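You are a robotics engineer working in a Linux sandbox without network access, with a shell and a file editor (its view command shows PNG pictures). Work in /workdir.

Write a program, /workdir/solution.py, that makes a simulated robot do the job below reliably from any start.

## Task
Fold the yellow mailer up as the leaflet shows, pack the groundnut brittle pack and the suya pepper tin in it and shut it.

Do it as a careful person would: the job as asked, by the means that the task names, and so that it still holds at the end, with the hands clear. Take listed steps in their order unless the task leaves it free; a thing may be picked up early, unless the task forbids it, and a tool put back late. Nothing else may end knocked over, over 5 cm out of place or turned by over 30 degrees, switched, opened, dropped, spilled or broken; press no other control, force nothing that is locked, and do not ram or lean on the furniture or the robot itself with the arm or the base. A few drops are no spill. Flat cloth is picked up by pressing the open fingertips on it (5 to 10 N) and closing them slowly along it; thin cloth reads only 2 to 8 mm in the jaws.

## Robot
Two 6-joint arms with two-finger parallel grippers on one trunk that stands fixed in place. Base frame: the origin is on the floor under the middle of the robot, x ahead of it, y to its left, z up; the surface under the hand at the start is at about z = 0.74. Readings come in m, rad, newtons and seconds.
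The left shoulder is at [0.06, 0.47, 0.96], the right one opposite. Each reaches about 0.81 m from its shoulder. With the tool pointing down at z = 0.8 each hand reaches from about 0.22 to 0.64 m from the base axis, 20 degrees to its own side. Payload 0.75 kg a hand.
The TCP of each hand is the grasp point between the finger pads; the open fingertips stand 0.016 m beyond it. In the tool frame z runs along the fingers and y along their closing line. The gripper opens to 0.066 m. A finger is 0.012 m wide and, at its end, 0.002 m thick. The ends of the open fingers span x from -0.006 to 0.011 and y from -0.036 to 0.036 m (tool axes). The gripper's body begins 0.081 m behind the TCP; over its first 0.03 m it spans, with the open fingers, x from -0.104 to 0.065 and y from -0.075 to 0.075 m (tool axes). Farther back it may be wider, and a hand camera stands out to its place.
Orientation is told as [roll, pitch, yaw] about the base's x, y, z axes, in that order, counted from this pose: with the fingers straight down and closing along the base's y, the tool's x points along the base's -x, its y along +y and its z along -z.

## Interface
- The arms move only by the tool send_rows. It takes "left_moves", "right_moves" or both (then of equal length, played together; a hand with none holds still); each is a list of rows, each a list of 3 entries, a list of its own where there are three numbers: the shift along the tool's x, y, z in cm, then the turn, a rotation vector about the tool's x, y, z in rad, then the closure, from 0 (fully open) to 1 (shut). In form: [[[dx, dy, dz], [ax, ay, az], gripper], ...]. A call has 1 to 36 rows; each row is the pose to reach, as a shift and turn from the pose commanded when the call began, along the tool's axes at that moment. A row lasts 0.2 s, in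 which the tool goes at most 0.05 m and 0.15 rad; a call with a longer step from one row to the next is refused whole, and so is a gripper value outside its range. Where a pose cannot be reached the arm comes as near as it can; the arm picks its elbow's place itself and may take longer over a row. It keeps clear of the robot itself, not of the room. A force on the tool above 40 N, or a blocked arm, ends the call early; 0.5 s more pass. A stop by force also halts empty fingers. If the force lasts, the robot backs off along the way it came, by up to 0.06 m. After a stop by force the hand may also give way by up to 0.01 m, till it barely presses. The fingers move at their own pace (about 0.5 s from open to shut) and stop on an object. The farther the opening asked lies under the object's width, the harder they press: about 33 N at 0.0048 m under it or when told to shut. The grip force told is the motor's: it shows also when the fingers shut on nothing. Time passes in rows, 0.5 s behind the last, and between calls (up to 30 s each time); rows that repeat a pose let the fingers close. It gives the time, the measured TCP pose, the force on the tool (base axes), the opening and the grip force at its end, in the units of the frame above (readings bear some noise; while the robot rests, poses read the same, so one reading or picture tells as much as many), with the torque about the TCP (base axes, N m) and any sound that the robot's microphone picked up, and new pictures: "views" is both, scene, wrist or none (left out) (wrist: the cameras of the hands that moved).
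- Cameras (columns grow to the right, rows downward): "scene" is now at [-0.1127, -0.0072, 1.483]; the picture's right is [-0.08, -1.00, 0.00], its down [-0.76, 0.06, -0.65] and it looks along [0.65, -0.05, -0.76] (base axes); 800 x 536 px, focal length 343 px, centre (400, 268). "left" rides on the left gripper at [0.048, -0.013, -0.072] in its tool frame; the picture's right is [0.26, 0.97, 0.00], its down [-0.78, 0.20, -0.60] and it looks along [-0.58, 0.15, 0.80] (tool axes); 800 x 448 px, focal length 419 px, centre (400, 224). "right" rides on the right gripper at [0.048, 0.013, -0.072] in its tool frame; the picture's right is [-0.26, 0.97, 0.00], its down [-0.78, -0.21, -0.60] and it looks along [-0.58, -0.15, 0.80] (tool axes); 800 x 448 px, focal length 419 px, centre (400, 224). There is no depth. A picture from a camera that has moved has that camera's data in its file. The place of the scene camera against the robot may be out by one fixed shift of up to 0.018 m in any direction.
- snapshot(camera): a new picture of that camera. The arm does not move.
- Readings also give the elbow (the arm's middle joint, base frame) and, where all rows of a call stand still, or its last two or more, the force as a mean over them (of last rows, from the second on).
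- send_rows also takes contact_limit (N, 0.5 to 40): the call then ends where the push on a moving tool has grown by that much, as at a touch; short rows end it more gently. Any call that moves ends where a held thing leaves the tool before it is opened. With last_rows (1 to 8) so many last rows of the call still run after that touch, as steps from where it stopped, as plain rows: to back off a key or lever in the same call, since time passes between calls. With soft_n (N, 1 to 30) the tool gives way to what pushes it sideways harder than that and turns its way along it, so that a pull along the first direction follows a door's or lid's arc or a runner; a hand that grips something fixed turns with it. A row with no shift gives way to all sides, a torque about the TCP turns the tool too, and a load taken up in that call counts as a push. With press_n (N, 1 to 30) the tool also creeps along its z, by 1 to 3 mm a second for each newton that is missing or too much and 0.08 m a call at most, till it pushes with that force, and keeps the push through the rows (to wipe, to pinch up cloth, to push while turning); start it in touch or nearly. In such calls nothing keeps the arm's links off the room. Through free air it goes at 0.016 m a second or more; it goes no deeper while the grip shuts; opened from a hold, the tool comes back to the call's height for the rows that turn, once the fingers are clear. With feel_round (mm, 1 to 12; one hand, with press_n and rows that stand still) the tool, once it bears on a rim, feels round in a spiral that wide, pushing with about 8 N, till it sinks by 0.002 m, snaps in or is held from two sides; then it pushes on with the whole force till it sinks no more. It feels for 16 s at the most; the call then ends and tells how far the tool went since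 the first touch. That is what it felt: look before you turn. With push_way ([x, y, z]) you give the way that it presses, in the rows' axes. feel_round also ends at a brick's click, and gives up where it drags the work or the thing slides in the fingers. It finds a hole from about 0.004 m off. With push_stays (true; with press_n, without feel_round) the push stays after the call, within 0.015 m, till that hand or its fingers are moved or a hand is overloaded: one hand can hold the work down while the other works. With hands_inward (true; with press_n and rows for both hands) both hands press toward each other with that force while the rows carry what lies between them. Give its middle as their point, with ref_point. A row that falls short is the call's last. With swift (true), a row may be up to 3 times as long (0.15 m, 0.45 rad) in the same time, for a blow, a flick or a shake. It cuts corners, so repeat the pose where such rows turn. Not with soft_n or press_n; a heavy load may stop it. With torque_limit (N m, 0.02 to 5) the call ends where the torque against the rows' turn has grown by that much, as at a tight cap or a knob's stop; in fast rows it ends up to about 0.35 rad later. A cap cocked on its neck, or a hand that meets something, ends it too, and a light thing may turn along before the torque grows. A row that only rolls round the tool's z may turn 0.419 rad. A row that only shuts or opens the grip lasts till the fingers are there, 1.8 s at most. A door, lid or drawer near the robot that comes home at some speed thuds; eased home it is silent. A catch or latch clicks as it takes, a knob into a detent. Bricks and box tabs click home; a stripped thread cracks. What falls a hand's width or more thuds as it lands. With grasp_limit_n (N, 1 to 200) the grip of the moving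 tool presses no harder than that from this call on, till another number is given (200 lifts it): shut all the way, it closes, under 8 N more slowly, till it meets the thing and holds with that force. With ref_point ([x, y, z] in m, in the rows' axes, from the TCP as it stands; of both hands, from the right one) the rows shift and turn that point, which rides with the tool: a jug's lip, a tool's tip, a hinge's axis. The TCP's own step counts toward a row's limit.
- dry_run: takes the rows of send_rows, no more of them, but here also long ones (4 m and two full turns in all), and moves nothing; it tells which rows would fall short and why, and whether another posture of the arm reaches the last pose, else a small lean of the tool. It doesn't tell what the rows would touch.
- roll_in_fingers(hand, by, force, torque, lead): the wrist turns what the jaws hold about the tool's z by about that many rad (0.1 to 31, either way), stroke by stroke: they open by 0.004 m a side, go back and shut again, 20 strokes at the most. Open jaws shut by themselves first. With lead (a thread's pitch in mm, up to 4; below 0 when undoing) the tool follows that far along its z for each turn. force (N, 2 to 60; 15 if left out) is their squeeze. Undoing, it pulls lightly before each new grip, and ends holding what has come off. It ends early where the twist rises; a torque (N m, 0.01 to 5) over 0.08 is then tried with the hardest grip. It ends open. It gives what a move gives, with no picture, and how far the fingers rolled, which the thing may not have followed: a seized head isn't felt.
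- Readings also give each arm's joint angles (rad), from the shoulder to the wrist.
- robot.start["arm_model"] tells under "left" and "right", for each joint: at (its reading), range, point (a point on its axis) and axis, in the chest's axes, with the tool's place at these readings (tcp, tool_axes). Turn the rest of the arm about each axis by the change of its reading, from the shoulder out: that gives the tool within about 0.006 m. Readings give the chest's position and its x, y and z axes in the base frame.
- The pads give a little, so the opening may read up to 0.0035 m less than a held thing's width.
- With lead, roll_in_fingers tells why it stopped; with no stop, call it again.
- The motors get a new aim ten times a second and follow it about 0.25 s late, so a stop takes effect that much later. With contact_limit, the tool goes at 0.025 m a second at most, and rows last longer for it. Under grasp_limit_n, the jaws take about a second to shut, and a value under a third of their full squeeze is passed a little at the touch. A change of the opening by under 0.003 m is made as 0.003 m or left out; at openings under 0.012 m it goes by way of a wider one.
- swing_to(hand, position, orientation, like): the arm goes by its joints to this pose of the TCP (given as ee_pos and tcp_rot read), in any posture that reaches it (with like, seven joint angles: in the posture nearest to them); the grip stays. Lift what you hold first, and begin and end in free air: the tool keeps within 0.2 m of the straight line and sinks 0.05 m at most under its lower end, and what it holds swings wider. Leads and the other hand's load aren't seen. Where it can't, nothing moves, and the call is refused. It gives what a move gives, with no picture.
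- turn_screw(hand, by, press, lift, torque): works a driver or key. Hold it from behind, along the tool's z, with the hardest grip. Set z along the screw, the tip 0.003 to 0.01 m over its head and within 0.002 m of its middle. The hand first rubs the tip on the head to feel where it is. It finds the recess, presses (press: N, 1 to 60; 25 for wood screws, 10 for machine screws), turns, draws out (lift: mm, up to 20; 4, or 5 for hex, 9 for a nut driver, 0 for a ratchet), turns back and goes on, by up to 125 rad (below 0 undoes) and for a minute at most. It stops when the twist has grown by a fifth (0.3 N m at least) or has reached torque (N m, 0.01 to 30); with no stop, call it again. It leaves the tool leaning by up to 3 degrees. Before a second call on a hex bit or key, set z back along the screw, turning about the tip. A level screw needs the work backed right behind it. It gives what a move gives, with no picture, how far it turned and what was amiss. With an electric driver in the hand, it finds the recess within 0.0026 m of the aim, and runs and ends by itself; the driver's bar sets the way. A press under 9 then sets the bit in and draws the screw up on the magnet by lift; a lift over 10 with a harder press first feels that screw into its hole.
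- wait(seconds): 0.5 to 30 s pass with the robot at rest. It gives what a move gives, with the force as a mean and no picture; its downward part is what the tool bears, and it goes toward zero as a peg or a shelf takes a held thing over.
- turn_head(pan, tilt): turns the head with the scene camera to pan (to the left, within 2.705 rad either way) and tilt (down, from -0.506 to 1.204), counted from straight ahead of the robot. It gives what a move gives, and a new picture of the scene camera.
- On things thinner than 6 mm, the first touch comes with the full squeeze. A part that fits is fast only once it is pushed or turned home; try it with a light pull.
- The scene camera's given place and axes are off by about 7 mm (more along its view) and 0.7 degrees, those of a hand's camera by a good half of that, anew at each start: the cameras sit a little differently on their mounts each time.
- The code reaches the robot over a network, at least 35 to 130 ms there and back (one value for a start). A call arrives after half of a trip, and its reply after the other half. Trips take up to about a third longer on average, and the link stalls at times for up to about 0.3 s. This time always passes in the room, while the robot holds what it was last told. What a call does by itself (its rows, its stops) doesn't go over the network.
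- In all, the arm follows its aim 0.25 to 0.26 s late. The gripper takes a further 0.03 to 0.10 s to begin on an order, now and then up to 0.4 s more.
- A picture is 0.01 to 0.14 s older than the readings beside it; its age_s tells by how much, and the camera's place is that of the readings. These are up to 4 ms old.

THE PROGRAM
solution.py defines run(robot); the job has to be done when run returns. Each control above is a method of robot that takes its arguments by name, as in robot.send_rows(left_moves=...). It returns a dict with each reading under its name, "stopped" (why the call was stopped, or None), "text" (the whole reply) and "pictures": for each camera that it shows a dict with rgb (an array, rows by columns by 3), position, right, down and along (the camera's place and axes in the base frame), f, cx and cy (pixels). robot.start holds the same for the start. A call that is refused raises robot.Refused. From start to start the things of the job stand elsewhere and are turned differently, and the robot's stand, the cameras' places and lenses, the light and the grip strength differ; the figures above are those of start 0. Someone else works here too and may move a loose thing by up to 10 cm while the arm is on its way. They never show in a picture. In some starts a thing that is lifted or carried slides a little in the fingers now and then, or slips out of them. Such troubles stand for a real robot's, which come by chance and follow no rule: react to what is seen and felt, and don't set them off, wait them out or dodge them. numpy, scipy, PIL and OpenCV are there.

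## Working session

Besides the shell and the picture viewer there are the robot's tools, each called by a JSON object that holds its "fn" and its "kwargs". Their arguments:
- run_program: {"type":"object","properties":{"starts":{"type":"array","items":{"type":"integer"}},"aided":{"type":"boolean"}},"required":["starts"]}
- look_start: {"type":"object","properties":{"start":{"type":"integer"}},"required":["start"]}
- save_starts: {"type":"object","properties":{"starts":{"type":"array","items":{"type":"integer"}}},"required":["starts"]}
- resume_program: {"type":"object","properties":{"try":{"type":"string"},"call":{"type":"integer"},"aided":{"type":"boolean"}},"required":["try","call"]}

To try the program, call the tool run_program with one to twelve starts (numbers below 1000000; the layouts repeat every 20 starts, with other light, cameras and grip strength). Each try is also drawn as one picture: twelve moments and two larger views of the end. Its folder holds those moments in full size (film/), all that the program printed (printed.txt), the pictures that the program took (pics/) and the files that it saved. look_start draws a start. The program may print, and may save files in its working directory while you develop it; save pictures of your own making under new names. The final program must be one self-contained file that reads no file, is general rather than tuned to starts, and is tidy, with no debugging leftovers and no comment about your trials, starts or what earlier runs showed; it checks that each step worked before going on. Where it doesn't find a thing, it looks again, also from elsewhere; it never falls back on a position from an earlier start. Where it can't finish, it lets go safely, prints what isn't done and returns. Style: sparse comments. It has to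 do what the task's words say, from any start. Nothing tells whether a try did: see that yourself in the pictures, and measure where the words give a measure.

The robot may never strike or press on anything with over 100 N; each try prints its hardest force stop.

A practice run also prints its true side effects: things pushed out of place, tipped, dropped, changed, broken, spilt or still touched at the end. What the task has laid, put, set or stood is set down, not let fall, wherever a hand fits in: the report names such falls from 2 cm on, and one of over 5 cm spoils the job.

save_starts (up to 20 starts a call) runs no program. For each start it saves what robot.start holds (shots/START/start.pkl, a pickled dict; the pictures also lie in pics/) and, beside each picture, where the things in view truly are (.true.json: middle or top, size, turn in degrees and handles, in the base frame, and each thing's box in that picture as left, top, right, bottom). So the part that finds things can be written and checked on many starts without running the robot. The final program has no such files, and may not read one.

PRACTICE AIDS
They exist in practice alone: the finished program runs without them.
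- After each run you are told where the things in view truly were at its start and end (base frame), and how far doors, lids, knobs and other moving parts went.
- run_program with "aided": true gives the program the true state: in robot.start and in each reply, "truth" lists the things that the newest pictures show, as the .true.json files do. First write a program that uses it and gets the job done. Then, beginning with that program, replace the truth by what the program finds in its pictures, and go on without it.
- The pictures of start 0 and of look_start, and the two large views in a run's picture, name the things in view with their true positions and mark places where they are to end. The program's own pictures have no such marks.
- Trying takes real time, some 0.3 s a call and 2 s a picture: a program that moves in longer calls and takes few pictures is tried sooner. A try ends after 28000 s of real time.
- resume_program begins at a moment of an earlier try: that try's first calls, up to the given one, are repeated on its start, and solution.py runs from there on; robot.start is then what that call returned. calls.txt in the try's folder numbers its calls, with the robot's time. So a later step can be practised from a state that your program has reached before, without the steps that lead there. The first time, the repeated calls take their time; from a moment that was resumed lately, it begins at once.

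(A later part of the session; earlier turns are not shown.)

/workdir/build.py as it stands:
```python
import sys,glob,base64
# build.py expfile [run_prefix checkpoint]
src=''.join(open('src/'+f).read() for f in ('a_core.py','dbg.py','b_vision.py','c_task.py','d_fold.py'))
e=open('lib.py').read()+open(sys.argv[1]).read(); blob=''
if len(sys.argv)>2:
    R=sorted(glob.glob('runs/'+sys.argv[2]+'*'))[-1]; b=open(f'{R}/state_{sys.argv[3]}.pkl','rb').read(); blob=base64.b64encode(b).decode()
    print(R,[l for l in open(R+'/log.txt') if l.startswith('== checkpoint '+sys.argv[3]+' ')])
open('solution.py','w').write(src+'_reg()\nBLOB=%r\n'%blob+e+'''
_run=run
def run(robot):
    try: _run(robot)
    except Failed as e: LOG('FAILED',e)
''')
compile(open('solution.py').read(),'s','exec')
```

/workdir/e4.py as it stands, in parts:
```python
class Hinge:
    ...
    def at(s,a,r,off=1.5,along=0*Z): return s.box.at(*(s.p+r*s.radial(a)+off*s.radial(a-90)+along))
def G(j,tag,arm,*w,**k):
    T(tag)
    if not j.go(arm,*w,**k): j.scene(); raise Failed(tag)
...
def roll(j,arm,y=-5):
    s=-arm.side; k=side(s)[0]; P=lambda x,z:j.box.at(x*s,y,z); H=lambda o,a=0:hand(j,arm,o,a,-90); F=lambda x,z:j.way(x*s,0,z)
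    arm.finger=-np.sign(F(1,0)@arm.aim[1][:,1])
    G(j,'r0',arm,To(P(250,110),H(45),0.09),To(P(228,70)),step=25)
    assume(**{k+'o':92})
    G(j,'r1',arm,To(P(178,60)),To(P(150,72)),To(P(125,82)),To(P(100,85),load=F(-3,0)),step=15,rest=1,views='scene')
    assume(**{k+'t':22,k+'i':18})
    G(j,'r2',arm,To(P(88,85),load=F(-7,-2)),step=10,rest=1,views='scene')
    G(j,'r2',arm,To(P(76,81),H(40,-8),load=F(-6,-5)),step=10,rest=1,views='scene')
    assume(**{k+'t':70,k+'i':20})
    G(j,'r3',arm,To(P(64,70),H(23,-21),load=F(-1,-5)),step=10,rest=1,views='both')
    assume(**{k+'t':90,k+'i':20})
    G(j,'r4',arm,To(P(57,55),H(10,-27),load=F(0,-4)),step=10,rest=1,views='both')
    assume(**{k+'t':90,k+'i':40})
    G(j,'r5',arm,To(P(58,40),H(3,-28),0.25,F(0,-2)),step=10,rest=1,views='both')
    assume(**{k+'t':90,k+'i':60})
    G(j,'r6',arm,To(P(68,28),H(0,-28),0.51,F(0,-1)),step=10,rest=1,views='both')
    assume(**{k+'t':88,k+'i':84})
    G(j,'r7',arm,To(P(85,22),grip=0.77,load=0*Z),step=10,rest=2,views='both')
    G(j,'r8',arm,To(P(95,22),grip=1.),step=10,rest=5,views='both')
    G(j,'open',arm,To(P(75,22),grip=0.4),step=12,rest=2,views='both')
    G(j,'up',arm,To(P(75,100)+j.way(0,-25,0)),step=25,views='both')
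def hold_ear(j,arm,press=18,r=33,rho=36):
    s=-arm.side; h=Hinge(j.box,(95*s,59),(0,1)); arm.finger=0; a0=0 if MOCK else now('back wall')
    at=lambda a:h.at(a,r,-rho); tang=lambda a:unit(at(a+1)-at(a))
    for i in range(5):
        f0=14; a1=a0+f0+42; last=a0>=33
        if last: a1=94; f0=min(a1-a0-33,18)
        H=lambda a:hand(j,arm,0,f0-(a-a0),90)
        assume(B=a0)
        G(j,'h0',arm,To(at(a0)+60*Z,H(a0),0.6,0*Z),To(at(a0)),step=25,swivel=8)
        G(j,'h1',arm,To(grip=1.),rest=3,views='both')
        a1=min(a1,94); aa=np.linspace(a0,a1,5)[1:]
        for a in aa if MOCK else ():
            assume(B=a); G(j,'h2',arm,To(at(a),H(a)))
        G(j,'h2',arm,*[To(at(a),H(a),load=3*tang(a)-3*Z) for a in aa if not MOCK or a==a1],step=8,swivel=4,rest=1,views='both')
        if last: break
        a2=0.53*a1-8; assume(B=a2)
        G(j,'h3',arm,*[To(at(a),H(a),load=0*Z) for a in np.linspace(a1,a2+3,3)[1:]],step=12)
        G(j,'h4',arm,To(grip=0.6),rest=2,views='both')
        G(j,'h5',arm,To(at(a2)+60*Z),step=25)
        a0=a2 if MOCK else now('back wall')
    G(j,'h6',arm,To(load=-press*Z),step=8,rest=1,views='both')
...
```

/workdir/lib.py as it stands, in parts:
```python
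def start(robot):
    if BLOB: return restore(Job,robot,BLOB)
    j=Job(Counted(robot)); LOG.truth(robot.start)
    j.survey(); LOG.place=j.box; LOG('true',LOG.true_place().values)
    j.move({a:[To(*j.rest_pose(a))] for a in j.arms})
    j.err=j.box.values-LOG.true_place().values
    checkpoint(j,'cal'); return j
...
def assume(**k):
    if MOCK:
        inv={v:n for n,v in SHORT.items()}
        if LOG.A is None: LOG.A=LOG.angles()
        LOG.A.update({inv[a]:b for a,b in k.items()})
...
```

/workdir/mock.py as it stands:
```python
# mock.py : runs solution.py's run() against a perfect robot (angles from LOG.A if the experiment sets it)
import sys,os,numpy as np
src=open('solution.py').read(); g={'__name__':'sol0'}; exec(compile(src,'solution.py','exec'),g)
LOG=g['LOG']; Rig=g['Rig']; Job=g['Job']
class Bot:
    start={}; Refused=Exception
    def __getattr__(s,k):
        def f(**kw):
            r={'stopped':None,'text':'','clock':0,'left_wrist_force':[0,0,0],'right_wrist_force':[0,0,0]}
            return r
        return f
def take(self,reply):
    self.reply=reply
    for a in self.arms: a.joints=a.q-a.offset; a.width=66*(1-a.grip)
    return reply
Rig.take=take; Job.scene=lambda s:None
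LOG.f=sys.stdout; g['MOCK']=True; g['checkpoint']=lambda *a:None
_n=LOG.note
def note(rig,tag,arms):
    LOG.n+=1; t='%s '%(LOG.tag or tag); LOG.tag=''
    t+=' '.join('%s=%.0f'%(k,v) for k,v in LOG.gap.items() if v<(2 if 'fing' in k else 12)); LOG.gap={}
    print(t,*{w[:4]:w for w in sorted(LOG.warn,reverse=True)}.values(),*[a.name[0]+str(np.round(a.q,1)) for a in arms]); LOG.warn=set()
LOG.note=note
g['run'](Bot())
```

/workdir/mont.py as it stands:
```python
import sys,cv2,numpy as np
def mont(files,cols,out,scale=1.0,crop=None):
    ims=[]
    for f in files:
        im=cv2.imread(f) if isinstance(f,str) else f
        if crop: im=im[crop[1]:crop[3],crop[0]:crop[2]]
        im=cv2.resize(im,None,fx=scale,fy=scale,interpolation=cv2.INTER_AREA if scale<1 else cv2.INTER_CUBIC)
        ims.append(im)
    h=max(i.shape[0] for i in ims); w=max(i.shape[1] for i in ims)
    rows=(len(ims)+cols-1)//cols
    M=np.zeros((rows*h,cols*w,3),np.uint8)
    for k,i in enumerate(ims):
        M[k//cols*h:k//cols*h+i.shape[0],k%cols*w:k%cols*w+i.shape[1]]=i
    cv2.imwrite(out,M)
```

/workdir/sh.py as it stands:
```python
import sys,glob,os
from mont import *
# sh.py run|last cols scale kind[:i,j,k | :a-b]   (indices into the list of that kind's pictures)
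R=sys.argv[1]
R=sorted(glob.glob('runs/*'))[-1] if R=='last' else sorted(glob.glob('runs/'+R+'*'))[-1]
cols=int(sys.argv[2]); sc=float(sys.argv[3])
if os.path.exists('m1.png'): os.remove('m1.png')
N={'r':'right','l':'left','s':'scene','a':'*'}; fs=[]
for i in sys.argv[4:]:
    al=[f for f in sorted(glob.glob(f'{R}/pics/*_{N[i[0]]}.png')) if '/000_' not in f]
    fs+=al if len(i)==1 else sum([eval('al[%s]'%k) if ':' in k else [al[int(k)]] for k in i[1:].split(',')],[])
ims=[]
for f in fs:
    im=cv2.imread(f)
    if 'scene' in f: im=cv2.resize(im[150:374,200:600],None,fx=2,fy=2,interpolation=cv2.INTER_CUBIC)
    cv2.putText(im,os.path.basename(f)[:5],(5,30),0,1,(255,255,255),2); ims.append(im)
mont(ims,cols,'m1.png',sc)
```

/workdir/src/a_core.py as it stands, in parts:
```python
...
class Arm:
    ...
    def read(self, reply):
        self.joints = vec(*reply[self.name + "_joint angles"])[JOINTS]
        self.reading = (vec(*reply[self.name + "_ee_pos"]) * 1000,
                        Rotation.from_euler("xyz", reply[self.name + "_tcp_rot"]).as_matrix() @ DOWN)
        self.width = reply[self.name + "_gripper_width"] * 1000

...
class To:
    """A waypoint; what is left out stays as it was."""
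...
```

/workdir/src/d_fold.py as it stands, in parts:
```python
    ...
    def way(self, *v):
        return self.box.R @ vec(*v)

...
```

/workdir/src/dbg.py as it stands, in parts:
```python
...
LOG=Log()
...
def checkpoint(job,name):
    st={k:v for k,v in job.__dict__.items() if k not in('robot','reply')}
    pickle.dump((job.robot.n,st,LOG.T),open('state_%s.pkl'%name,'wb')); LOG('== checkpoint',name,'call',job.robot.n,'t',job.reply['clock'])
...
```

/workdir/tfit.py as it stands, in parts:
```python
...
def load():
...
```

```bash
cd /workdir; ./lg "" 230
```

```text
120 r0 |R p(228 -5 71) e(-0 0 1) F(2 -4 4) w60   # M(361 -6 742)y-92 t0 F=84 B=92 lid=-15 lfe=92 rfe=92 lbe=90 rbe=91 ro=41 rt=7 ri=5 
121 r1 |R p(97 -8 85) e(-3 -3 -0) F(5 -4 3) w60   # M(361 -6 742)y-92 t0 F=84 B=92 lid=-15 lfe=92 rfe=92 lbe=90 rbe=91 ro=89 rt=9 ri=6 
122 r2 |R p(86 -8 84) e(-2 -3 -1) F(9 -5 5) w59   # M(361 -6 742)y-92 t0 F=84 B=92 lid=-15 lfe=92 rfe=92 lbe=90 rbe=91 ro=90 rt=23 ri=15 rw=-2 
123 r2 |R p(75 -7 81) e(-1 -2 0) F(0 5 -0) w60   # M(361 -6 741)y-92 t0 F=84 B=92 lid=-15 lfe=92 rfe=92 lbe=90 rbe=91 ro=90 rt=45 ri=17 rw=-4 
124 r3 |R p(64 -4 70) e(-0 1 -0) F(7 -3 6) w60   # M(361 -6 741)y-92 t0 F=84 B=92 lid=-15 lfe=92 rfe=92 lbe=90 rbe=91 ro=91 rt=56 ri=39 
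125 r4 |R p(57 -4 54) e(-0 1 -1) F(6 -2 5) w60   # M(361 -6 741)y-92 t0 F=84 B=91 lid=-15 lfe=92 rfe=92 lbe=90 rbe=91 ro=90 rt=63 ri=54 
126 r5 |R p(56 -5 40) e(-2 -0 0) F(6 -3 4) w49   # M(361 -6 741)y-92 t0 F=84 B=91 lid=-15 lfe=92 rfe=92 lbe=90 rbe=91 ro=90 rt=64 ri=69 
127 r6 |R p(67 -4 29) e(-1 1 1) F(6 -3 5) w31   # M(361 -6 741)y-92 t0 F=84 B=91 lid=-15 lfe=92 rfe=92 lbe=90 rbe=91 ro=90 rt=64 ri=89 
128 r7 |R p(84 -3 21) e(0 0 0) F(-1 1 -0) w15 STOP stopped in row 4 (right hand): the held thing left the tool; the commanded pose is now the measured one  # M(362 -5 742)y-92 t0 F=84 B=91 lid=-15 lfe=92 rfe=90 lbe=90 rbe=91 ro=90
129 snap # M(362 -5 741)y-92 t0 F=84 B=91 lid=-15 lfe=92 rfe=90 lbe=90 rbe=91 ro=90 rt=63 ri=111 
FAILED r7
```

```bash
cd /workdir; python3 - <<'E'
s=open('p1.py').read()
a=s.index("    G(j,'r2',arm,To(P(88,85)"); b=s.index("def hold_ear")
s=s[:a]+'''    G(j,'r2',arm,To(P(88,85),load=F(-7,-2)),To(P(82,80),load=F(-7,-6)),step=10,rest=1,views='scene')
    assume(**{k+'t':90,k+'i':10})
    G(j,'r3',arm,To(P(83,72),load=F(-4,-14)),step=8,rest=1,views='scene')
    G(j,'r3',arm,To(P(84,64),load=F(0,-18)),step=8,rest=2,views='both')
    assume(**{k+'t':90,k+'i':20})
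    G(j,'r4',arm,To(P(72,60),H(30,-15),load=F(-3,-8)),To(P(60,52),H(12,-26),load=F(-1,-5)),step=10,rest=1,views='both')
    assume(**{k+'t':90,k+'i':40})
    G(j,'r5',arm,To(P(59,38),H(3,-28),0.2,F(0,-2)),step=10,rest=1,views='both')
    assume(**{k+'t':90,k+'i':60})
    G(j,'r6',arm,To(P(68,27),H(0,-28),0.4,F(0,-1)),step=10,rest=1,views='both')
    assume(**{k+'t':88,k+'i':84})
    G(j,'r7',arm,To(P(80,22),grip=0.58,load=0*Z),step=10,rest=2,views='both')
    arm.finger=0
    G(j,'r8',arm,To(grip=1.),step=30,rest=5,views='both')
    G(j,'open',arm,To(grip=0.4),step=12,rest=2,views='both')
    G(j,'up',arm,To(P(90,100)+j.way(0,-25,0)),step=25,views='both')
'''+s[b:]
open('p1.py','w').write(s)
E
cat p1.py > e4.py; cat >> e4.py <<'E'
def run(robot):
    j=start(robot); L,R=j.arms
    roll(j,R); checkpoint(j,'roll')
E
python3 build.py e4.py 040 flap; python3 mock.py | head -15
```

```text
runs/040_start12 ['== checkpoint flap call 119 t 323.2\n']
r0  r[ 0.2  0.4  2.3  1.4  0.8 -1. ]
r1  r[ 0.6  0.4  2.1  1.5  0.6 -0.7]
r2  r[ 0.6  0.5  2.1  1.5  0.6 -0.7]
r3  r[ 0.6  0.5  2.1  1.5  0.6 -0.7]
r3  r[ 0.6  0.5  2.1  1.6  0.6 -0.7]
r4 r:fing/ri=1 r[ 1.   0.5  1.9 -0.7  0.4  1.7]
r5 r:fing/ri=2 r[ 1.1  0.6  1.8 -0.7  0.6  1.7]
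r6 r:fing/ri=2 r[ 1.1  0.6  1.8 -0.7  0.7  1.7]
r7  r[ 1.1  0.6  1.8 -0.8  0.7  1.7]
r8 r:fing/rfe=0 r:fing/ro=0 r:fing/rt=0 r:fing/ri=0 r[ 1.1  0.6  1.8 -0.8  0.7  1.7]
open r:fing/ri=0 r[ 1.1  0.6  1.8 -0.8  0.7  1.7]
up  r[ 1.1  0.4  1.8 -0.6  0.8  1.6]
```

{"fn": "resume_program", "kwargs": {"try": "runs/040_start12", "call": 119, "aided": true}}

```text
start 12: the program ran to its end; ended at 347 s after 12 calls; force stops 0; side effects: parcel left back ear is still touched; picture: runs/042_start12/film.png
truly, at the start (base frame, m): yellow mailer middle [0.306, 0.016, 0.741], turned -81.0 degrees; groundnut brittle pack middle [0.485, -0.273, 0.749], turned -5.0 degrees; yellow mailer inside top [0.309, 0.016, 0.743], turned -81.0 degrees; suya pepper tin middle [0.513, 0.244, 0.749], turned 33.0 degrees; yellow mailer left back ear middle [0.375, 0.15, 0.741], turned to 0.0 degrees (shut 90.0, open 0.0); yellow mailer left lid wing middle [0.467, 0.155, 0.741], turned to 0.0 degrees (shut 90.0, open 0.0); yellow mailer right outer wall middle [0.327, -0.113, 0.741], turned to -0.0 degrees (shut 90.0, open 0.0); yellow mailer left outer wall middle [0.284, 0.145, 0.741], turned to -0.0 degrees (shut 90.0, open 0.0); yellow mailer right wall top middle [0.333, -0.149, 0.741], turned to 0.0 degrees (shut 90.0, open 0.0); yellow mailer back wall middle [0.396, 0.031, 0.741], turned to -0.0 degrees (shut 90.0, open 0.0); yellow mailer left wall top middle [0.278, 0.18, 0.741], turned to 0.0 degrees (shut 90.0, open 0.0); yellow mailer right inner wall middle [0.339, -0.184, 0.741], turned to 0.0 degrees (shut 90.0, open 0.0); yellow mailer right back ear middle [0.414, -0.089, 0.741], turned to 0.0 degrees (shut 90.0, open 0.0); yellow mailer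 lid middle [0.485, 0.045, 0.741], turned to -0.0 degrees (shut 90.0, open 0.0); yellow mailer left inner wall middle [0.273, 0.215, 0.741], turned to 0.0 degrees (shut 90.0, open 0.0); yellow mailer right front ear middle [0.236, -0.119, 0.741], turned to -0.0 degrees (shut 90.0, open 0.0)
truly, at the end (base frame, m): yellow mailer middle [0.361, -0.006, 0.741], turned -91.0 degrees; groundnut brittle pack middle [0.485, -0.273, 0.749], turned -5.0 degrees; yellow mailer inside top [0.365, -0.006, 0.743], turned -91.0 degrees; suya pepper tin middle [0.513, 0.244, 0.749], turned 33.0 degrees; yellow mailer left back ear middle [0.396, 0.088, 0.772], turned to 89.4 degrees (shut 90.0, open 0.0); yellow mailer left front ear middle [0.328, 0.089, 0.775], turned to 90.5 degrees (shut 90.0, open 0.0); yellow mailer left outer wall middle [0.365, 0.125, 0.742], turned to 0.1 degrees (shut 90.0, open 0.0); yellow mailer right wall top middle [0.359, -0.103, 0.808], turned to 69.3 degrees (shut 90.0, open 0.0); yellow mailer left wall top middle [0.366, 0.161, 0.742], turned to 0.1 degrees (shut 90.0, open 0.0); yellow mailer right inner wall middle [0.36, -0.085, 0.781], turned to 84.6 degrees (shut 90.0, open 0.0); yellow mailer right outer wall middle [0.359, -0.105, 0.774], turned to 88.6 degrees (shut 90.0, open 0.0); yellow mailer left lid wing middle [0.434, 0.103, 0.863], turned to 1.1 degrees (shut 90.0, open 0.0); yellow mailer back wall middle [0.42, -0.008, 0.774], turned to 91.4 degrees (shut 90.0, open 0.0); yellow mailer right lid wing middle [0.43, -0.119, 0.863], turned to -1.5 degrees (shut 90.0, open 0.0); yellow mailer left inner wall middle [0.367, 0.196, 0.742], turned to -0.0 degrees (shut 90.0, open 0.0); yellow mailer front wall middle [0.299, -0.005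, 0.774], turned to 83.7 degrees (shut 90.0, open 0.0)
truly, parts that move: yellow mailer left back ear turns from 90 (shut) to 0 (open) degrees: 0 at the start, 0 to 89.7 on the way, 89.4 at the end; yellow mailer left lid wing turns from 90 (shut) to 0 (open) degrees: 0 at the start, 0 to 1.2 on the way, 1.1 at the end; yellow mailer right outer wall turns from 90 (shut) to 0 (open) degrees: -0 at the start, -0 to 90.4 on the way, 88.6 at the end; yellow mailer left outer wall turns from 90 (shut) to 0 (open) degrees: -0 at the start, -0 to 0.2 on the way, 0.1 at the end; yellow mailer right wall top turns from 90 (shut) to 0 (open) degrees: 0 at the start, 0 to 87.9 on the way, 69.3 at the end; yellow mailer back wall turns from 90 (shut) to 0 (open) degrees: -0 at the start, -0 to 92.3 on the way, 91.4 at the end; yellow mailer left wall top turns from 90 (shut) to 0 (open) degrees: 0 at the start, 0 to 0.1 on the way, 0.1 at the end; yellow mailer right inner wall turns from 90 (shut) to 0 (open) degrees: 0 at the start, 0 to 110.7 on the way, 84.6 at the end
```

```bash
cd /workdir; ./lg "" 230
```

```text
120 r0 |R p(228 -4 72) e(0 1 2) F(1 -3 3) w60   # M(361 -6 742)y-92 t0 F=84 B=92 lid=-15 lfe=92 rfe=92 lbe=90 rbe=91 ro=41 rt=7 ri=5 
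121 r1 |R p(98 -7 84) e(-2 -2 -1) F(5 -3 3) w60   # M(361 -6 742)y-92 t0 F=84 B=92 lid=-15 lfe=92 rfe=92 lbe=90 rbe=91 ro=89 rt=8 ri=5 
122 r2 |R p(81 -6 79) e(-1 -1 -1) F(9 -3 7) w60   # M(361 -6 741)y-92 t0 F=84 B=92 lid=-15 lfe=92 rfe=92 lbe=90 rbe=91 ro=90 rt=42 ri=16 rw=-3 
123 r3 |R p(80 -6 72) e(-3 -1 -0) F(1 -2 14) w62   # M(361 -6 741)y-92 t0 F=84 B=92 lid=-15 lfe=92 rfe=92 lbe=90 rbe=91 ro=89 rt=62 ri=17 
124 r3 |R p(81 -6 67) e(-3 -1 3) F(4 -5 26) w62   # M(361 -6 741)y-92 t0 F=84 B=92 lid=-15 lfe=92 rfe=92 lbe=89 rbe=91 ro=88 rt=80 ri=13 
125 r4 |R p(59 -6 50) e(-1 -1 -2) F(5 -3 5) w60   # M(361 -6 741)y-92 t0 F=84 B=91 lid=-15 lfe=92 rfe=92 lbe=90 rbe=91 ro=88 rt=82 ri=39 
126 r5 |R p(57 -6 39) e(-2 -1 1) F(5 -3 3) w52   # M(361 -6 741)y-92 t0 F=84 B=91 lid=-15 lfe=92 rfe=90 lbe=90 rbe=91 ro=88 rt=84 ri=50 
127 r6 |R p(65 -6 27) e(-3 -1 0) F(5 -1 4) w40   # M(361 -6 741)y-92 t0 F=84 B=91 lid=-15 lfe=92 rfe=89 lbe=90 rbe=91 ro=88 rt=87 ri=62 
128 r7 |R p(77 -6 22) e(-3 -1 -0) F(-3 0 2) w29   # M(361 -6 741)y-92 t0 F=84 B=91 lid=-15 lfe=92 rfe=89 lbe=90 rbe=91 ro=89 rt=88 ri=76 
129 r8 |R p(95 -5 21) e(1 0 -1) F(2 -1 5) w8   # M(362 -6 741)y-91 t0 F=84 B=91 lid=-15 lfe=90 rfe=90 lbe=90 rbe=91 ro=90 rt=69 ri=111 
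130 open |R p(95 -5 20) e(1 -0 -2) F(-0 -0 2) w39   # M(362 -6 741)y-91 t0 F=84 B=91 lid=-15 lfe=90 rfe=90 lbe=90 rbe=91 ro=89 rt=69 ri=94 
131 up |R p(90 -29 101) e(0 1 1) F(0 1 -4) w39   # M(361 -6 741)y-91 t0 F=84 B=91 lid=-15 lfe=90 rfe=90 lbe=89 rbe=91 ro=89 rt=69 ri=85 
== checkpoint roll call 131 t 346.7
```

```bash
cd /workdir
python3 - <<'E'
s=open('p1.py').read()
a=s.index("    G(j,'r3',arm,To(P(83,72)"); b=s.index("def hold_ear")
s=s[:a]+'''    G(j,'r3',arm,To(P(83,72),load=F(-3,-14)),To(P(82,61),load=F(0,-19)),step=8,rest=10,views='scene')
    assume(**{k+'t':90,k+'i':20})
    G(j,'r4',arm,To(P(72,57),H(30,-15),load=F(-3,-8)),To(P(60,49),H(12,-26),load=F(-1,-5)),step=10,rest=1,views='scene')
    assume(**{k+'t':90,k+'i':60})
    G(j,'r5',arm,To(P(59,36),H(3,-28),0.2,F(0,-2)),To(P(66,24),H(0,-28),0.4,F(0,-1)),step=10,rest=1,views='scene')
    assume(**{k+'t':88,k+'i':84})
    G(j,'r7',arm,To(P(78,16),grip=0.58,load=0*Z),step=10,rest=2,views='both')
    arm.finger=0
def click(j,arm):
    for f in (7,10,13,16,20,25):
        G(j,'f%d'%f,arm,To(grip=1.),step=30,rest=5,views='both',grasp_limit_n=f)
def unroll(j,arm):
    s=-arm.side
    G(j,'open',arm,To(grip=0.4),step=12,rest=2,views='both',grasp_limit_n=200)
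    G(j,'up',arm,To(j.box.at(90*s,-30,100)),step=25,views='both')
'''+s[b:]
open('p1.py','w').write(s)
E
cat p1.py > e4.py; cat >> e4.py <<'E'
def run(robot):
    j=start(robot); L,R=j.arms
    roll(j,R); checkpoint(j,'roll'); click(j,R); unroll(j,R); checkpoint(j,'click')
E
python3 build.py e4.py 040 flap; python3 mock.py | head -15
```

```text
runs/040_start12 ['== checkpoint flap call 119 t 323.2\n']
r0  r[ 0.2  0.4  2.3  1.4  0.8 -1. ]
r1  r[ 0.6  0.4  2.1  1.5  0.6 -0.7]
r2  r[ 0.6  0.5  2.1  1.5  0.6 -0.7]
r3 r:fing/rt=1 r:fing/ri=1 r[ 0.6  0.5  2.1  1.6  0.6 -0.7]
r4 r:fing/ri=0 r[ 1.   0.5  1.9 -0.7  0.4  1.7]
r5  r[ 1.1  0.6  1.8 -0.7  0.7  1.7]
r7 r:cam/F=11 r[ 1.1  0.6  1.8 -0.8  0.7  1.7]
f7 r:cam/F=11 r:fing/rfe=0 r:fing/ro=0 r:fing/rt=0 r:fing/ri=0 r[ 1.1  0.6  1.8 -0.8  0.7  1.7]
f10 r:cam/F=11 r:fing/rfe=0 r:fing/ro=0 r:fing/rt=0 r:fing/ri=0 r[ 1.1  0.6  1.8 -0.8  0.7  1.7]
f13 r:cam/F=11 r:fing/rfe=0 r:fing/ro=0 r:fing/rt=0 r:fing/ri=0 r[ 1.1  0.6  1.8 -0.8  0.7  1.7]
f16 r:cam/F=11 r:fing/rfe=0 r:fing/ro=0 r:fing/rt=0 r:fing/ri=0 r[ 1.1  0.6  1.8 -0.8  0.7  1.7]
f20 r:cam/F=11 r:fing/rfe=0 r:fing/ro=0 r:fing/rt=0 r:fing/ri=0 r[ 1.1  0.6  1.8 -0.8  0.7  1.7]
f25 r:cam/F=11 r:fing/rfe=0 r:fing/ro=0 r:fing/rt=0 r:fing/ri=0 r[ 1.1  0.6  1.8 -0.8  0.7  1.7]
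open r:cam/F=11 r:fing/ri=2 r[ 1.1  0.6  1.8 -0.8  0.7  1.7]
up  r[ 1.1  0.4  1.8 -0.6  0.8  1.6]
```

{"fn": "resume_program", "kwargs": {"try": "runs/040_start12", "call": 119, "aided": true}}

```text
start 12: the program ran to its end; ended at 356 s after 15 calls; force stops 0; side effects: parcel left back ear is still touched; picture: runs/043_start12/film.png
truly, at the start (base frame, m): yellow mailer middle [0.306, 0.016, 0.741], turned -81.0 degrees; groundnut brittle pack middle [0.485, -0.273, 0.749], turned -5.0 degrees; yellow mailer inside top [0.309, 0.016, 0.743], turned -81.0 degrees; suya pepper tin middle [0.513, 0.244, 0.749], turned 33.0 degrees; yellow mailer left back ear middle [0.375, 0.15, 0.741], turned to 0.0 degrees (shut 90.0, open 0.0); yellow mailer left lid wing middle [0.467, 0.155, 0.741], turned to 0.0 degrees (shut 90.0, open 0.0); yellow mailer right outer wall middle [0.327, -0.113, 0.741], turned to -0.0 degrees (shut 90.0, open 0.0); yellow mailer left outer wall middle [0.284, 0.145, 0.741], turned to -0.0 degrees (shut 90.0, open 0.0); yellow mailer right wall top middle [0.333, -0.149, 0.741], turned to 0.0 degrees (shut 90.0, open 0.0); yellow mailer back wall middle [0.396, 0.031, 0.741], turned to -0.0 degrees (shut 90.0, open 0.0); yellow mailer left wall top middle [0.278, 0.18, 0.741], turned to 0.0 degrees (shut 90.0, open 0.0); yellow mailer right inner wall middle [0.339, -0.184, 0.741], turned to 0.0 degrees (shut 90.0, open 0.0); yellow mailer right back ear middle [0.414, -0.089, 0.741], turned to 0.0 degrees (shut 90.0, open 0.0); yellow mailer lid middle [0.485, 0.045, 0.741], turned to -0.0 degrees (shut 90.0, open 0.0); yellow mailer left inner wall middle [0.273, 0.215, 0.741], turned to 0.0 degrees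 (shut 90.0, open 0.0); yellow mailer right front ear middle [0.236, -0.119, 0.741], turned to -0.0 degrees (shut 90.0, open 0.0)
truly, at the end (base frame, m): yellow mailer middle [0.362, -0.005, 0.741], turned -92.0 degrees; groundnut brittle pack middle [0.485, -0.273, 0.749], turned -5.0 degrees; yellow mailer inside top [0.366, -0.005, 0.743], turned -92.0 degrees; suya pepper tin middle [0.513, 0.244, 0.749], turned 33.0 degrees; yellow mailer left back ear middle [0.397, 0.089, 0.772], turned to 90.0 degrees (shut 90.0, open 0.0); yellow mailer left front ear middle [0.328, 0.09, 0.775], turned to 91.7 degrees (shut 90.0, open 0.0); yellow mailer left outer wall middle [0.366, 0.126, 0.742], turned to 0.1 degrees (shut 90.0, open 0.0); yellow mailer right wall top middle [0.359, -0.1, 0.808], turned to 68.0 degrees (shut 90.0, open 0.0); yellow mailer right inner wall middle [0.359, -0.072, 0.789], turned to 60.5 degrees (shut 90.0, open 0.0); yellow mailer left wall top middle [0.367, 0.162, 0.742], turned to 0.1 degrees (shut 90.0, open 0.0); yellow mailer right outer wall middle [0.358, -0.103, 0.774], turned to 90.2 degrees (shut 90.0, open 0.0); yellow mailer left lid wing middle [0.436, 0.104, 0.863], turned to 1.1 degrees (shut 90.0, open 0.0); yellow mailer back wall middle [0.42, -0.007, 0.774], turned to 91.2 degrees (shut 90.0, open 0.0); yellow mailer right lid wing middle [0.43, -0.119, 0.863], turned to -1.4 degrees (shut 90.0, open 0.0); yellow mailer left inner wall middle [0.368, 0.197, 0.742], turned to -0.0 degrees (shut 90.0, open 0.0); yellow mailer front wall middle [0.299, -0.003, 0.774], turned to 83.6 degrees (shut 90.0, open 0.0)
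truly, parts that move: yellow mailer left back ear turns from 90 (shut) to 0 (open) degrees: 0 at the start, 0 to 90.1 on the way, 90 at the end; yellow mailer left lid wing turns from 90 (shut) to 0 (open) degrees: 0 at the start, 0 to 1.2 on the way, 1.1 at the end; yellow mailer right outer wall turns from 90 (shut) to 0 (open) degrees: -0 at the start, -0 to 90.4 on the way, 90.2 at the end; yellow mailer left outer wall turns from 90 (shut) to 0 (open) degrees: -0 at the start, -0 to 0.2 on the way, 0.1 at the end; yellow mailer right wall top turns from 90 (shut) to 0 (open) degrees: 0 at the start, 0 to 83.9 on the way, 68 at the end; yellow mailer back wall turns from 90 (shut) to 0 (open) degrees: -0 at the start, -0 to 92.3 on the way, 91.2 at the end; yellow mailer left wall top turns from 90 (shut) to 0 (open) degrees: 0 at the start, 0 to 0.1 on the way, 0.1 at the end; yellow mailer right inner wall turns from 90 (shut) to 0 (open) degrees: 0 at the start, 0 to 111.1 on the way, 60.5 at the end
```

```bash
cd /workdir; ./lg "" 230
```

```text
120 r0 |R p(228 -5 70) e(0 -0 0) F(2 -4 4) w60   # M(361 -6 742)y-92 t0 F=84 B=92 lid=-15 lfe=92 rfe=92 lbe=90 rbe=91 ro=41 rt=7 ri=5 
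121 r1 |R p(97 -7 85) e(-3 -2 0) F(4 -3 3) w60   # M(361 -6 742)y-92 t0 F=84 B=92 lid=-15 lfe=92 rfe=92 lbe=90 rbe=91 ro=89 rt=8 ri=6 
122 r2 |R p(81 -8 78) e(-1 -3 -2) F(8 -3 7) w60   # M(361 -6 741)y-92 t0 F=84 B=92 lid=-15 lfe=92 rfe=92 lbe=90 rbe=91 ro=90 rt=43 ri=16 rw=-3 
123 r3 |R p(79 -7 68) e(-3 -2 7) F(13 -8 32) w62   # M(361 -6 741)y-92 t0 F=84 B=92 lid=-15 lfe=92 rfe=92 lbe=89 rbe=91 ro=89 rt=78 ri=15 
124 r4 |R p(58 -9 48) e(-2 -4 -1) F(4 -3 4) w60   # M(361 -6 741)y-92 t0 F=84 B=91 lid=-15 lfe=92 rfe=92 lbe=90 rbe=91 ro=89 rt=79 ri=46 
125 r5 |R p(63 -6 25) e(-3 -1 1) F(6 -3 4) w39   # M(361 -6 741)y-92 t0 F=84 B=91 lid=-15 lfe=92 rfe=92 lbe=90 rbe=91 ro=89 rt=81 ri=68 
126 r7 |R p(74 -5 18) e(-4 -0 2) F(-3 1 3) w28   # M(361 -6 741)y-92 t0 F=84 B=91 lid=-15 lfe=92 rfe=90 lbe=90 rbe=91 ro=90 rt=84 ri=80 
== checkpoint roll call 126 t 340.6
127 f7 |R p(88 -5 17) e(-4 -0 1) F(0 -1 5) w22   # M(361 -6 741)y-92 t0 F=84 B=91 lid=-15 lfe=92 rfe=90 lbe=90 rbe=91 ro=90 rt=83 ri=82 
128 f10 |R p(88 -6 17) e(-4 -1 1) F(-0 -1 6) w22   # M(361 -6 741)y-92 t0 F=84 B=91 lid=-15 lfe=92 rfe=90 lbe=90 rbe=91 ro=90 rt=83 ri=83 
129 f13 |R p(88 -6 17) e(-4 -1 1) F(0 -2 5) w22   # M(361 -6 741)y-92 t0 F=84 B=91 lid=-15 lfe=92 rfe=90 lbe=90 rbe=91 ro=90 rt=82 ri=84 
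130 f16 |R p(89 -5 17) e(-3 0 1) F(-4 -1 9) w21   # M(361 -6 741)y-92 t0 F=84 B=91 lid=-15 lfe=92 rfe=90 lbe=90 rbe=91 ro=90 rt=81 ri=86 
131 f20 |R p(89 -5 17) e(-3 -0 1) F(2 -3 11) w20   # M(361 -6 741)y-92 t0 F=84 B=91 lid=-15 lfe=92 rfe=90 lbe=90 rbe=91 ro=90 rt=78 ri=90 
132 f25 |R p(94 -4 16) e(2 1 0) F(6 -3 10) w8   # M(362 -5 741)y-92 t0 F=84 B=91 lid=-15 lfe=92 rfe=90 lbe=90 rbe=91 ro=90 rt=69 ri=111 
133 open |R p(94 -4 14) e(2 1 -2) F(-0 -1 2) w39   # M(362 -5 741)y-92 t0 F=84 B=91 lid=-15 lfe=92 rfe=90 lbe=90 rbe=91 ro=90 rt=69 ri=110 
134 up |R p(89 -29 102) e(-1 1 2) F(-1 1 -4) w39   # M(362 -5 741)y-92 t0 F=84 B=91 lid=-15 lfe=92 rfe=90 lbe=90 rbe=91 ro=90 rt=68 ri=60 
== checkpoint click call 134 t 355.6
```

```bash
cd /workdir
python3 sh.py last 2 1 r-8,-4,-3,-2
```

```text
(no output)
```

View /workdir/m1.png

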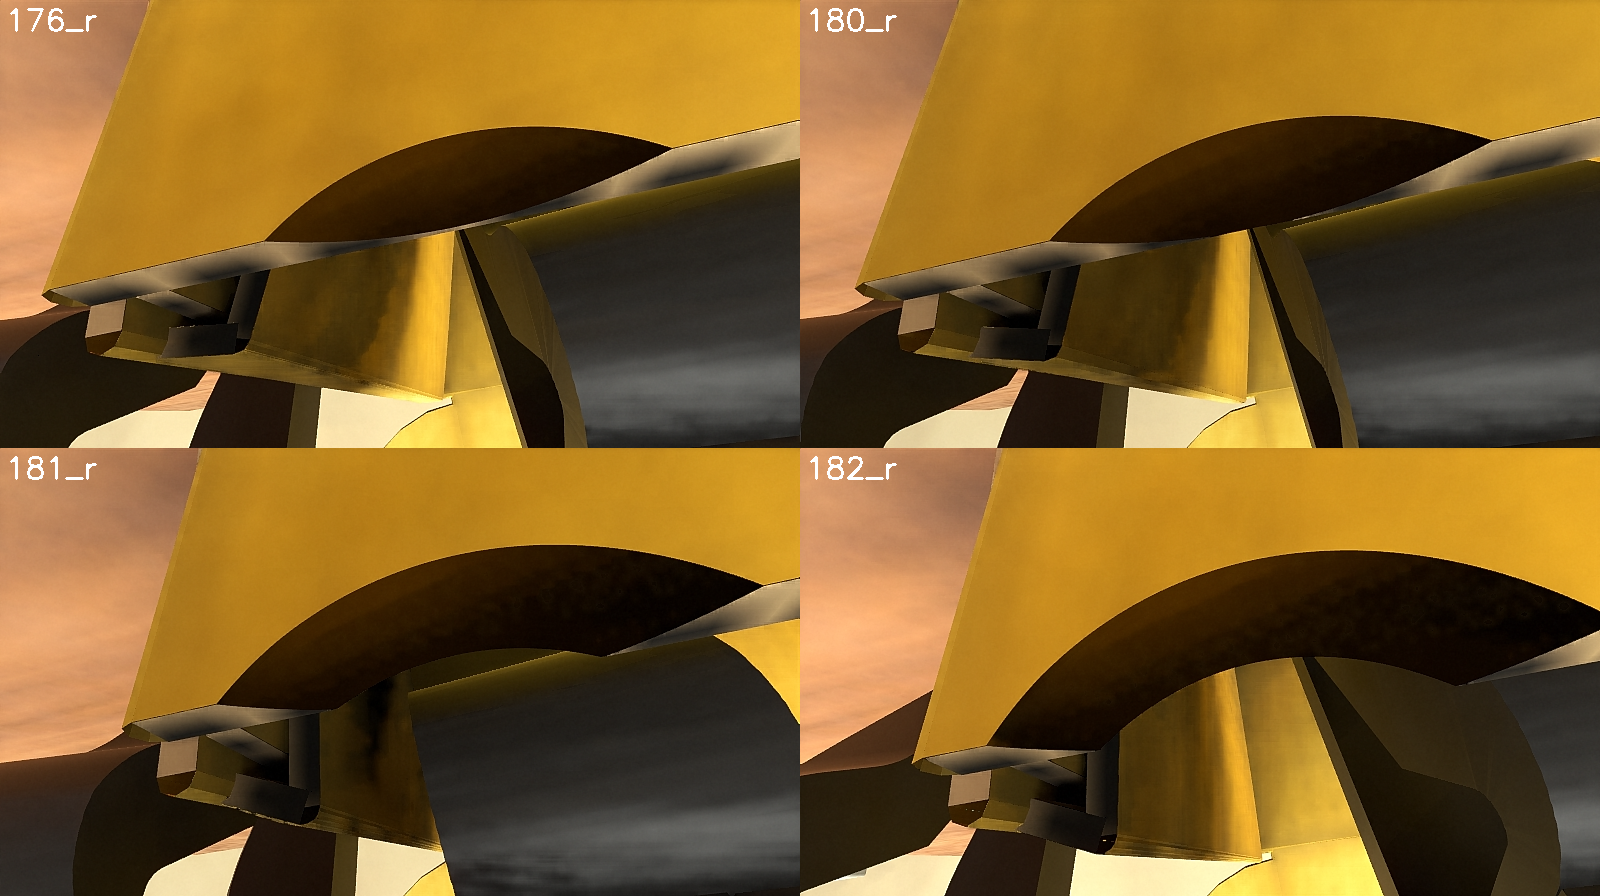

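```bash
cd /workdir; python3 - <<'E'
import cv2,glob,numpy as np
fs=sorted(glob.glob('runs/043*/pics/*_scene.png'))
ims=[cv2.resize(cv2.imread(f)[235:305,400:470],None,fx=7,fy=7,interpolation=cv2.INTER_CUBIC) for f in (fs[-4],fs[-2],fs[-1])]
a=np.hstack(ims)
fs=sorted(glob.glob('runs/013*/pics/*_right.png')); print(fs)
b=np.hstack([cv2.imread(f) for f in (fs[3],fs[-1])])[:,:1470]
cv2.imwrite('m1.png',np.vstack([a,b]))
E
```

```text
['runs/013_start12/pics/000_right.png', 'runs/013_start12/pics/004_right.png', 'runs/013_start12/pics/005_right.png', 'runs/013_start12/pics/007_right.png', 'runs/013_start12/pics/008_right.png', 'runs/013_start12/pics/010_right.png', 'runs/013_start12/pics/011_right.png', 'runs/013_start12/pics/013_right.png', 'runs/013_start12/pics/030_right.png', 'runs/013_start12/pics/031_right.png', 'runs/013_start12/pics/032_right.png', 'runs/013_start12/pics/061_right.png', 'runs/013_start12/pics/063_right.png', 'runs/013_start12/pics/064_right.png']
```

View /workdir/m1.png

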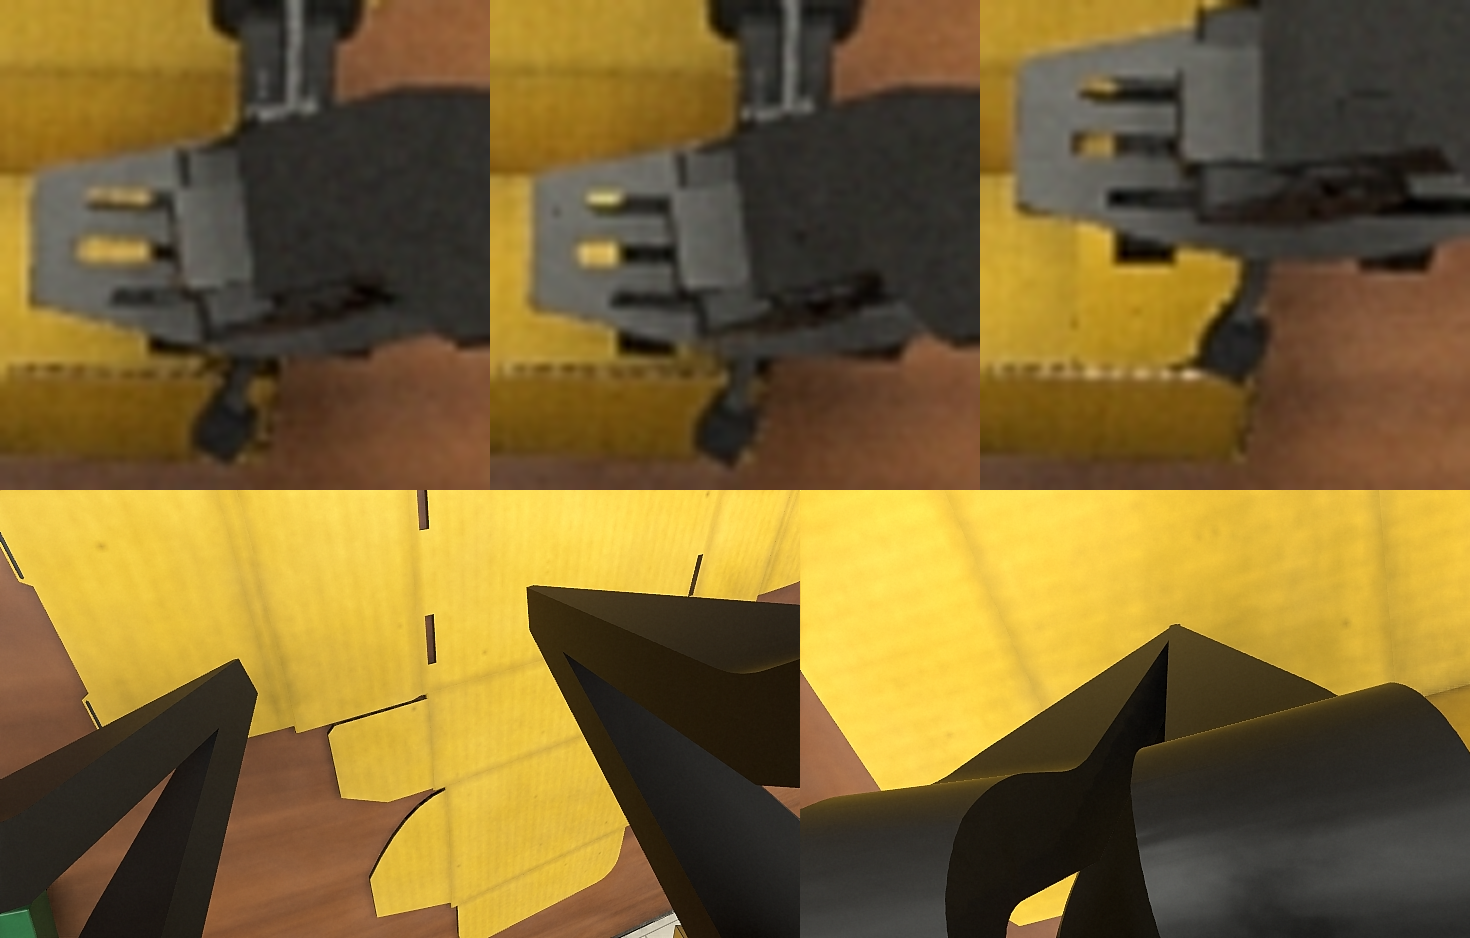

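```bash
cd /workdir; cat > tz.py <<'E'
import cv2,glob,json,numpy as np,pickle
src=''.join(open('src/'+f).read() for f in ('a_core.py','dbg.py','b_vision.py')); exec(src)
out=[]
for run in ('013','019','009'):
  for f in sorted(glob.glob('runs/%s*/pics/*_[lr]*.png'%run)):
    j=json.load(open(f[:-4]+'.json')); im=cv2.imread(f)
    k={a:j[a] for a in j}
    if not out: print(k)
    break
fs=sorted(glob.glob('runs/013*/pics/0[01]*_[lr]*.png'))
from mont import mont
mont([cv2.imread(f) for f in fs[2:]],4,'m1.png',.45)
print([f[-13:] for f in fs[2:]])
E
python3 tz.py
```

```text
{'position': [0.3422, 0.1332, 1.0392], 'right': [-0.2546, 0.9669, 0.0144], 'down': [0.7831, 0.1975, 0.5898], 'along': [0.5674, 0.1614, -0.8075], 'f': 418.8, 'cx': 400.0, 'cy': 224.0, 'age_s': 0.044}
{'position': [0.2088, -0.1337, 0.8669], 'right': [0.2272, 0.963, 0.145], 'down': [0.7707, -0.2688, 0.5778], 'along': [0.5954, -0.0195, -0.8033], 'f': 418.8, 'cx': 400.0, 'cy': 224.0, 'age_s': 0.037}
{'position': [0.2916, 0.0829, 1.0521], 'right': [-0.2527, 0.9674, 0.0158], 'down': [0.7822, 0.1946, 0.5919], 'along': [0.5696, 0.162, -0.8058], 'f': 418.8, 'cx': 400.0, 'cy': 224.0, 'age_s': 0.117}
['/004_left.png', '004_right.png', '/005_left.png', '005_right.png', '/007_left.png', '007_right.png', '/008_left.png', '008_right.png', '/010_left.png', '010_right.png', '/011_left.png', '011_right.png', '/013_left.png', '013_right.png']
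```

View /workdir/m1.png

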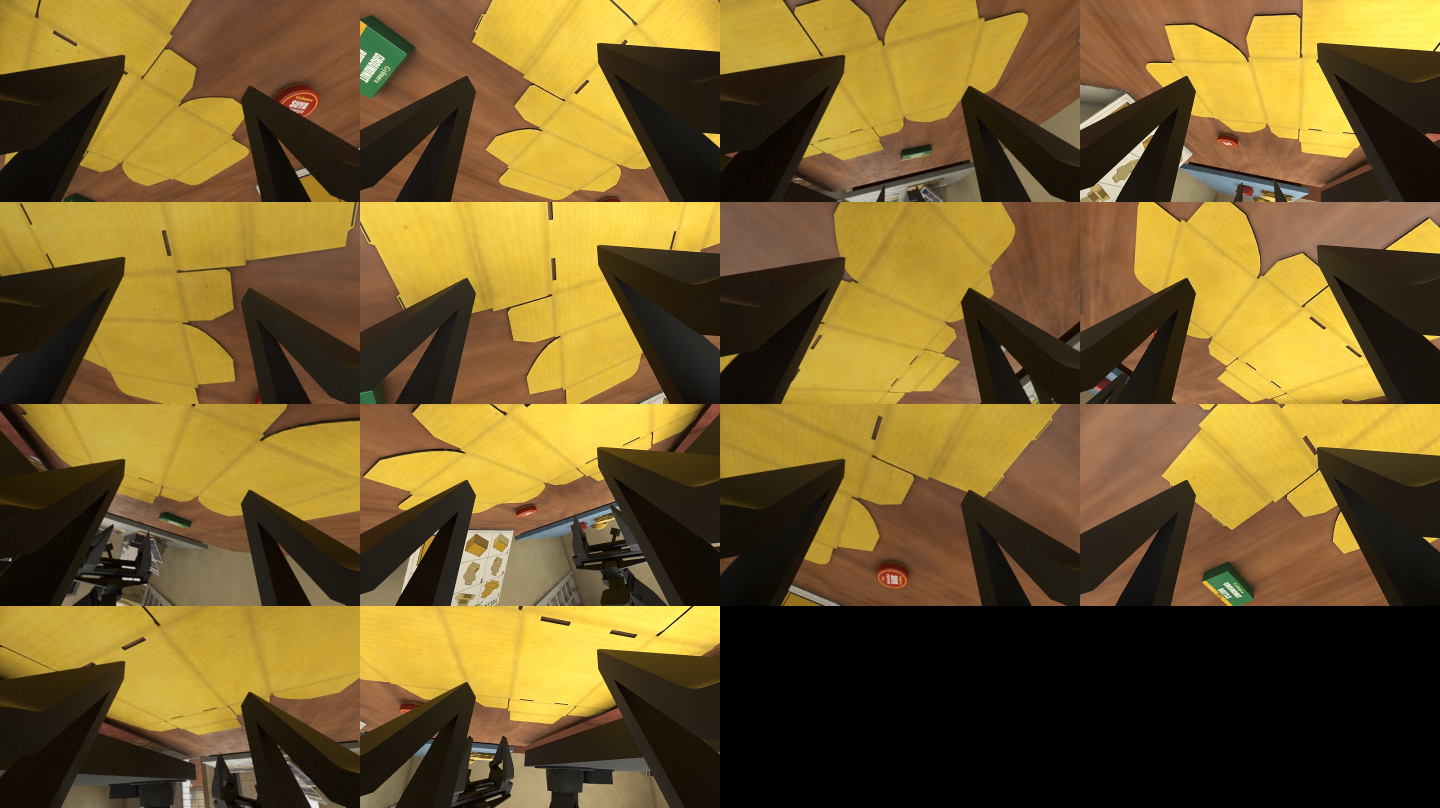

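```bash
cd /workdir; python3 - <<'E'
import cv2,numpy as np
P='runs/013_start12/pics/'
c=lambda f,x,y:cv2.resize(cv2.imread(P+f)[max(0,y-50):max(0,y-50)+100,max(0,x-40):max(0,x-40)+80],None,fx=5,fy=5,interpolation=cv2.INTER_CUBIC)
cv2.imwrite('m1.png',np.hstack([c('007_right.png',90,220),c('007_right.png',40,60),c('007_left.png',760,85),c('011_left.png',690,85)]))
E
```

```text
(no output)
```

View /workdir/m1.png

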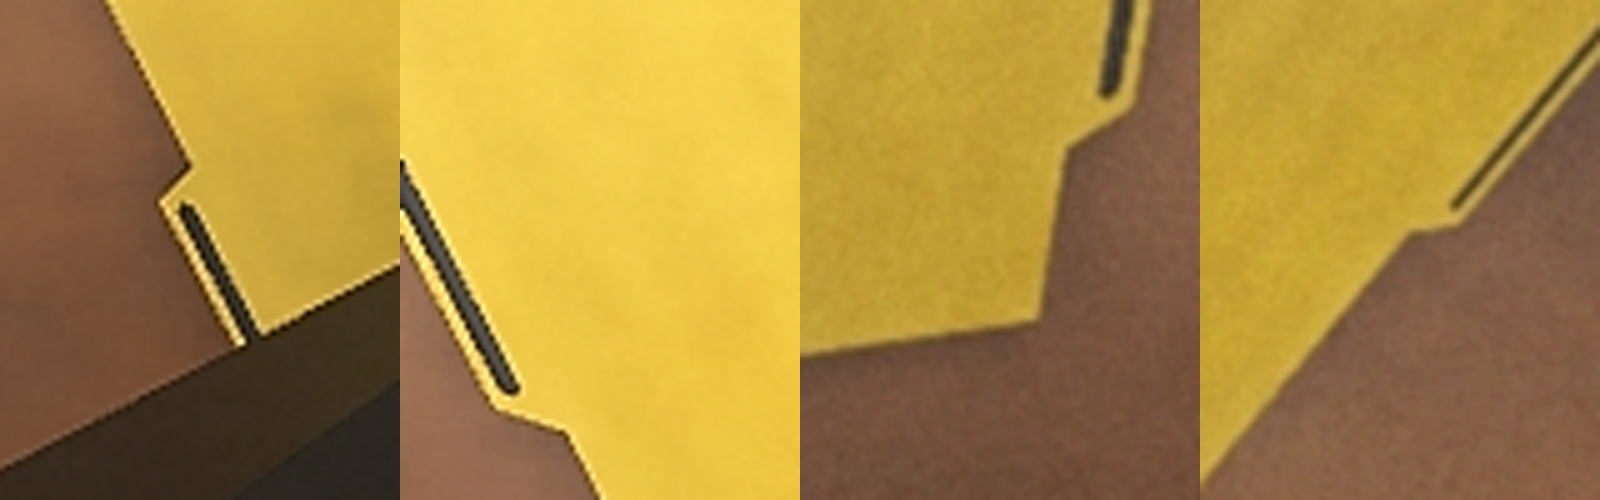

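```bash
cd /workdir; python3 - <<'E'
s=open('p1.py').read()
a=s.index("def click"); b=s.index("def unroll")
s=s[:a]+'''def click(j,arm):
    s=-arm.side; P=lambda z:j.box.at(94.5*s,-5,z)
    G(j,'shut',arm,To(P(22),grip=1.),step=30,rest=5,views='both',grasp_limit_n=30)
    for f,z in ((9,16),(13,10)):
        G(j,'f%d'%f,arm,To(grip=1.),step=30,rest=2,views='both',grasp_limit_n=f)
        G(j,'down',arm,To(P(z),load=-1.3*f*Z),step=3,rest=2,views='both')
        LOG(j.reply['text'][-300:])
'''+s[b:]
open('p1.py','w').write(s)
E
cat p1.py > e4.py; cat >> e4.py <<'E'
def run(robot):
    j=start(robot); L,R=j.arms
    click(j,R); unroll(j,R); checkpoint(j,'click')
E
python3 build.py e4.py 043 roll
```

```text
runs/043_start12 ['== checkpoint roll call 126 t 340.6\n']
```

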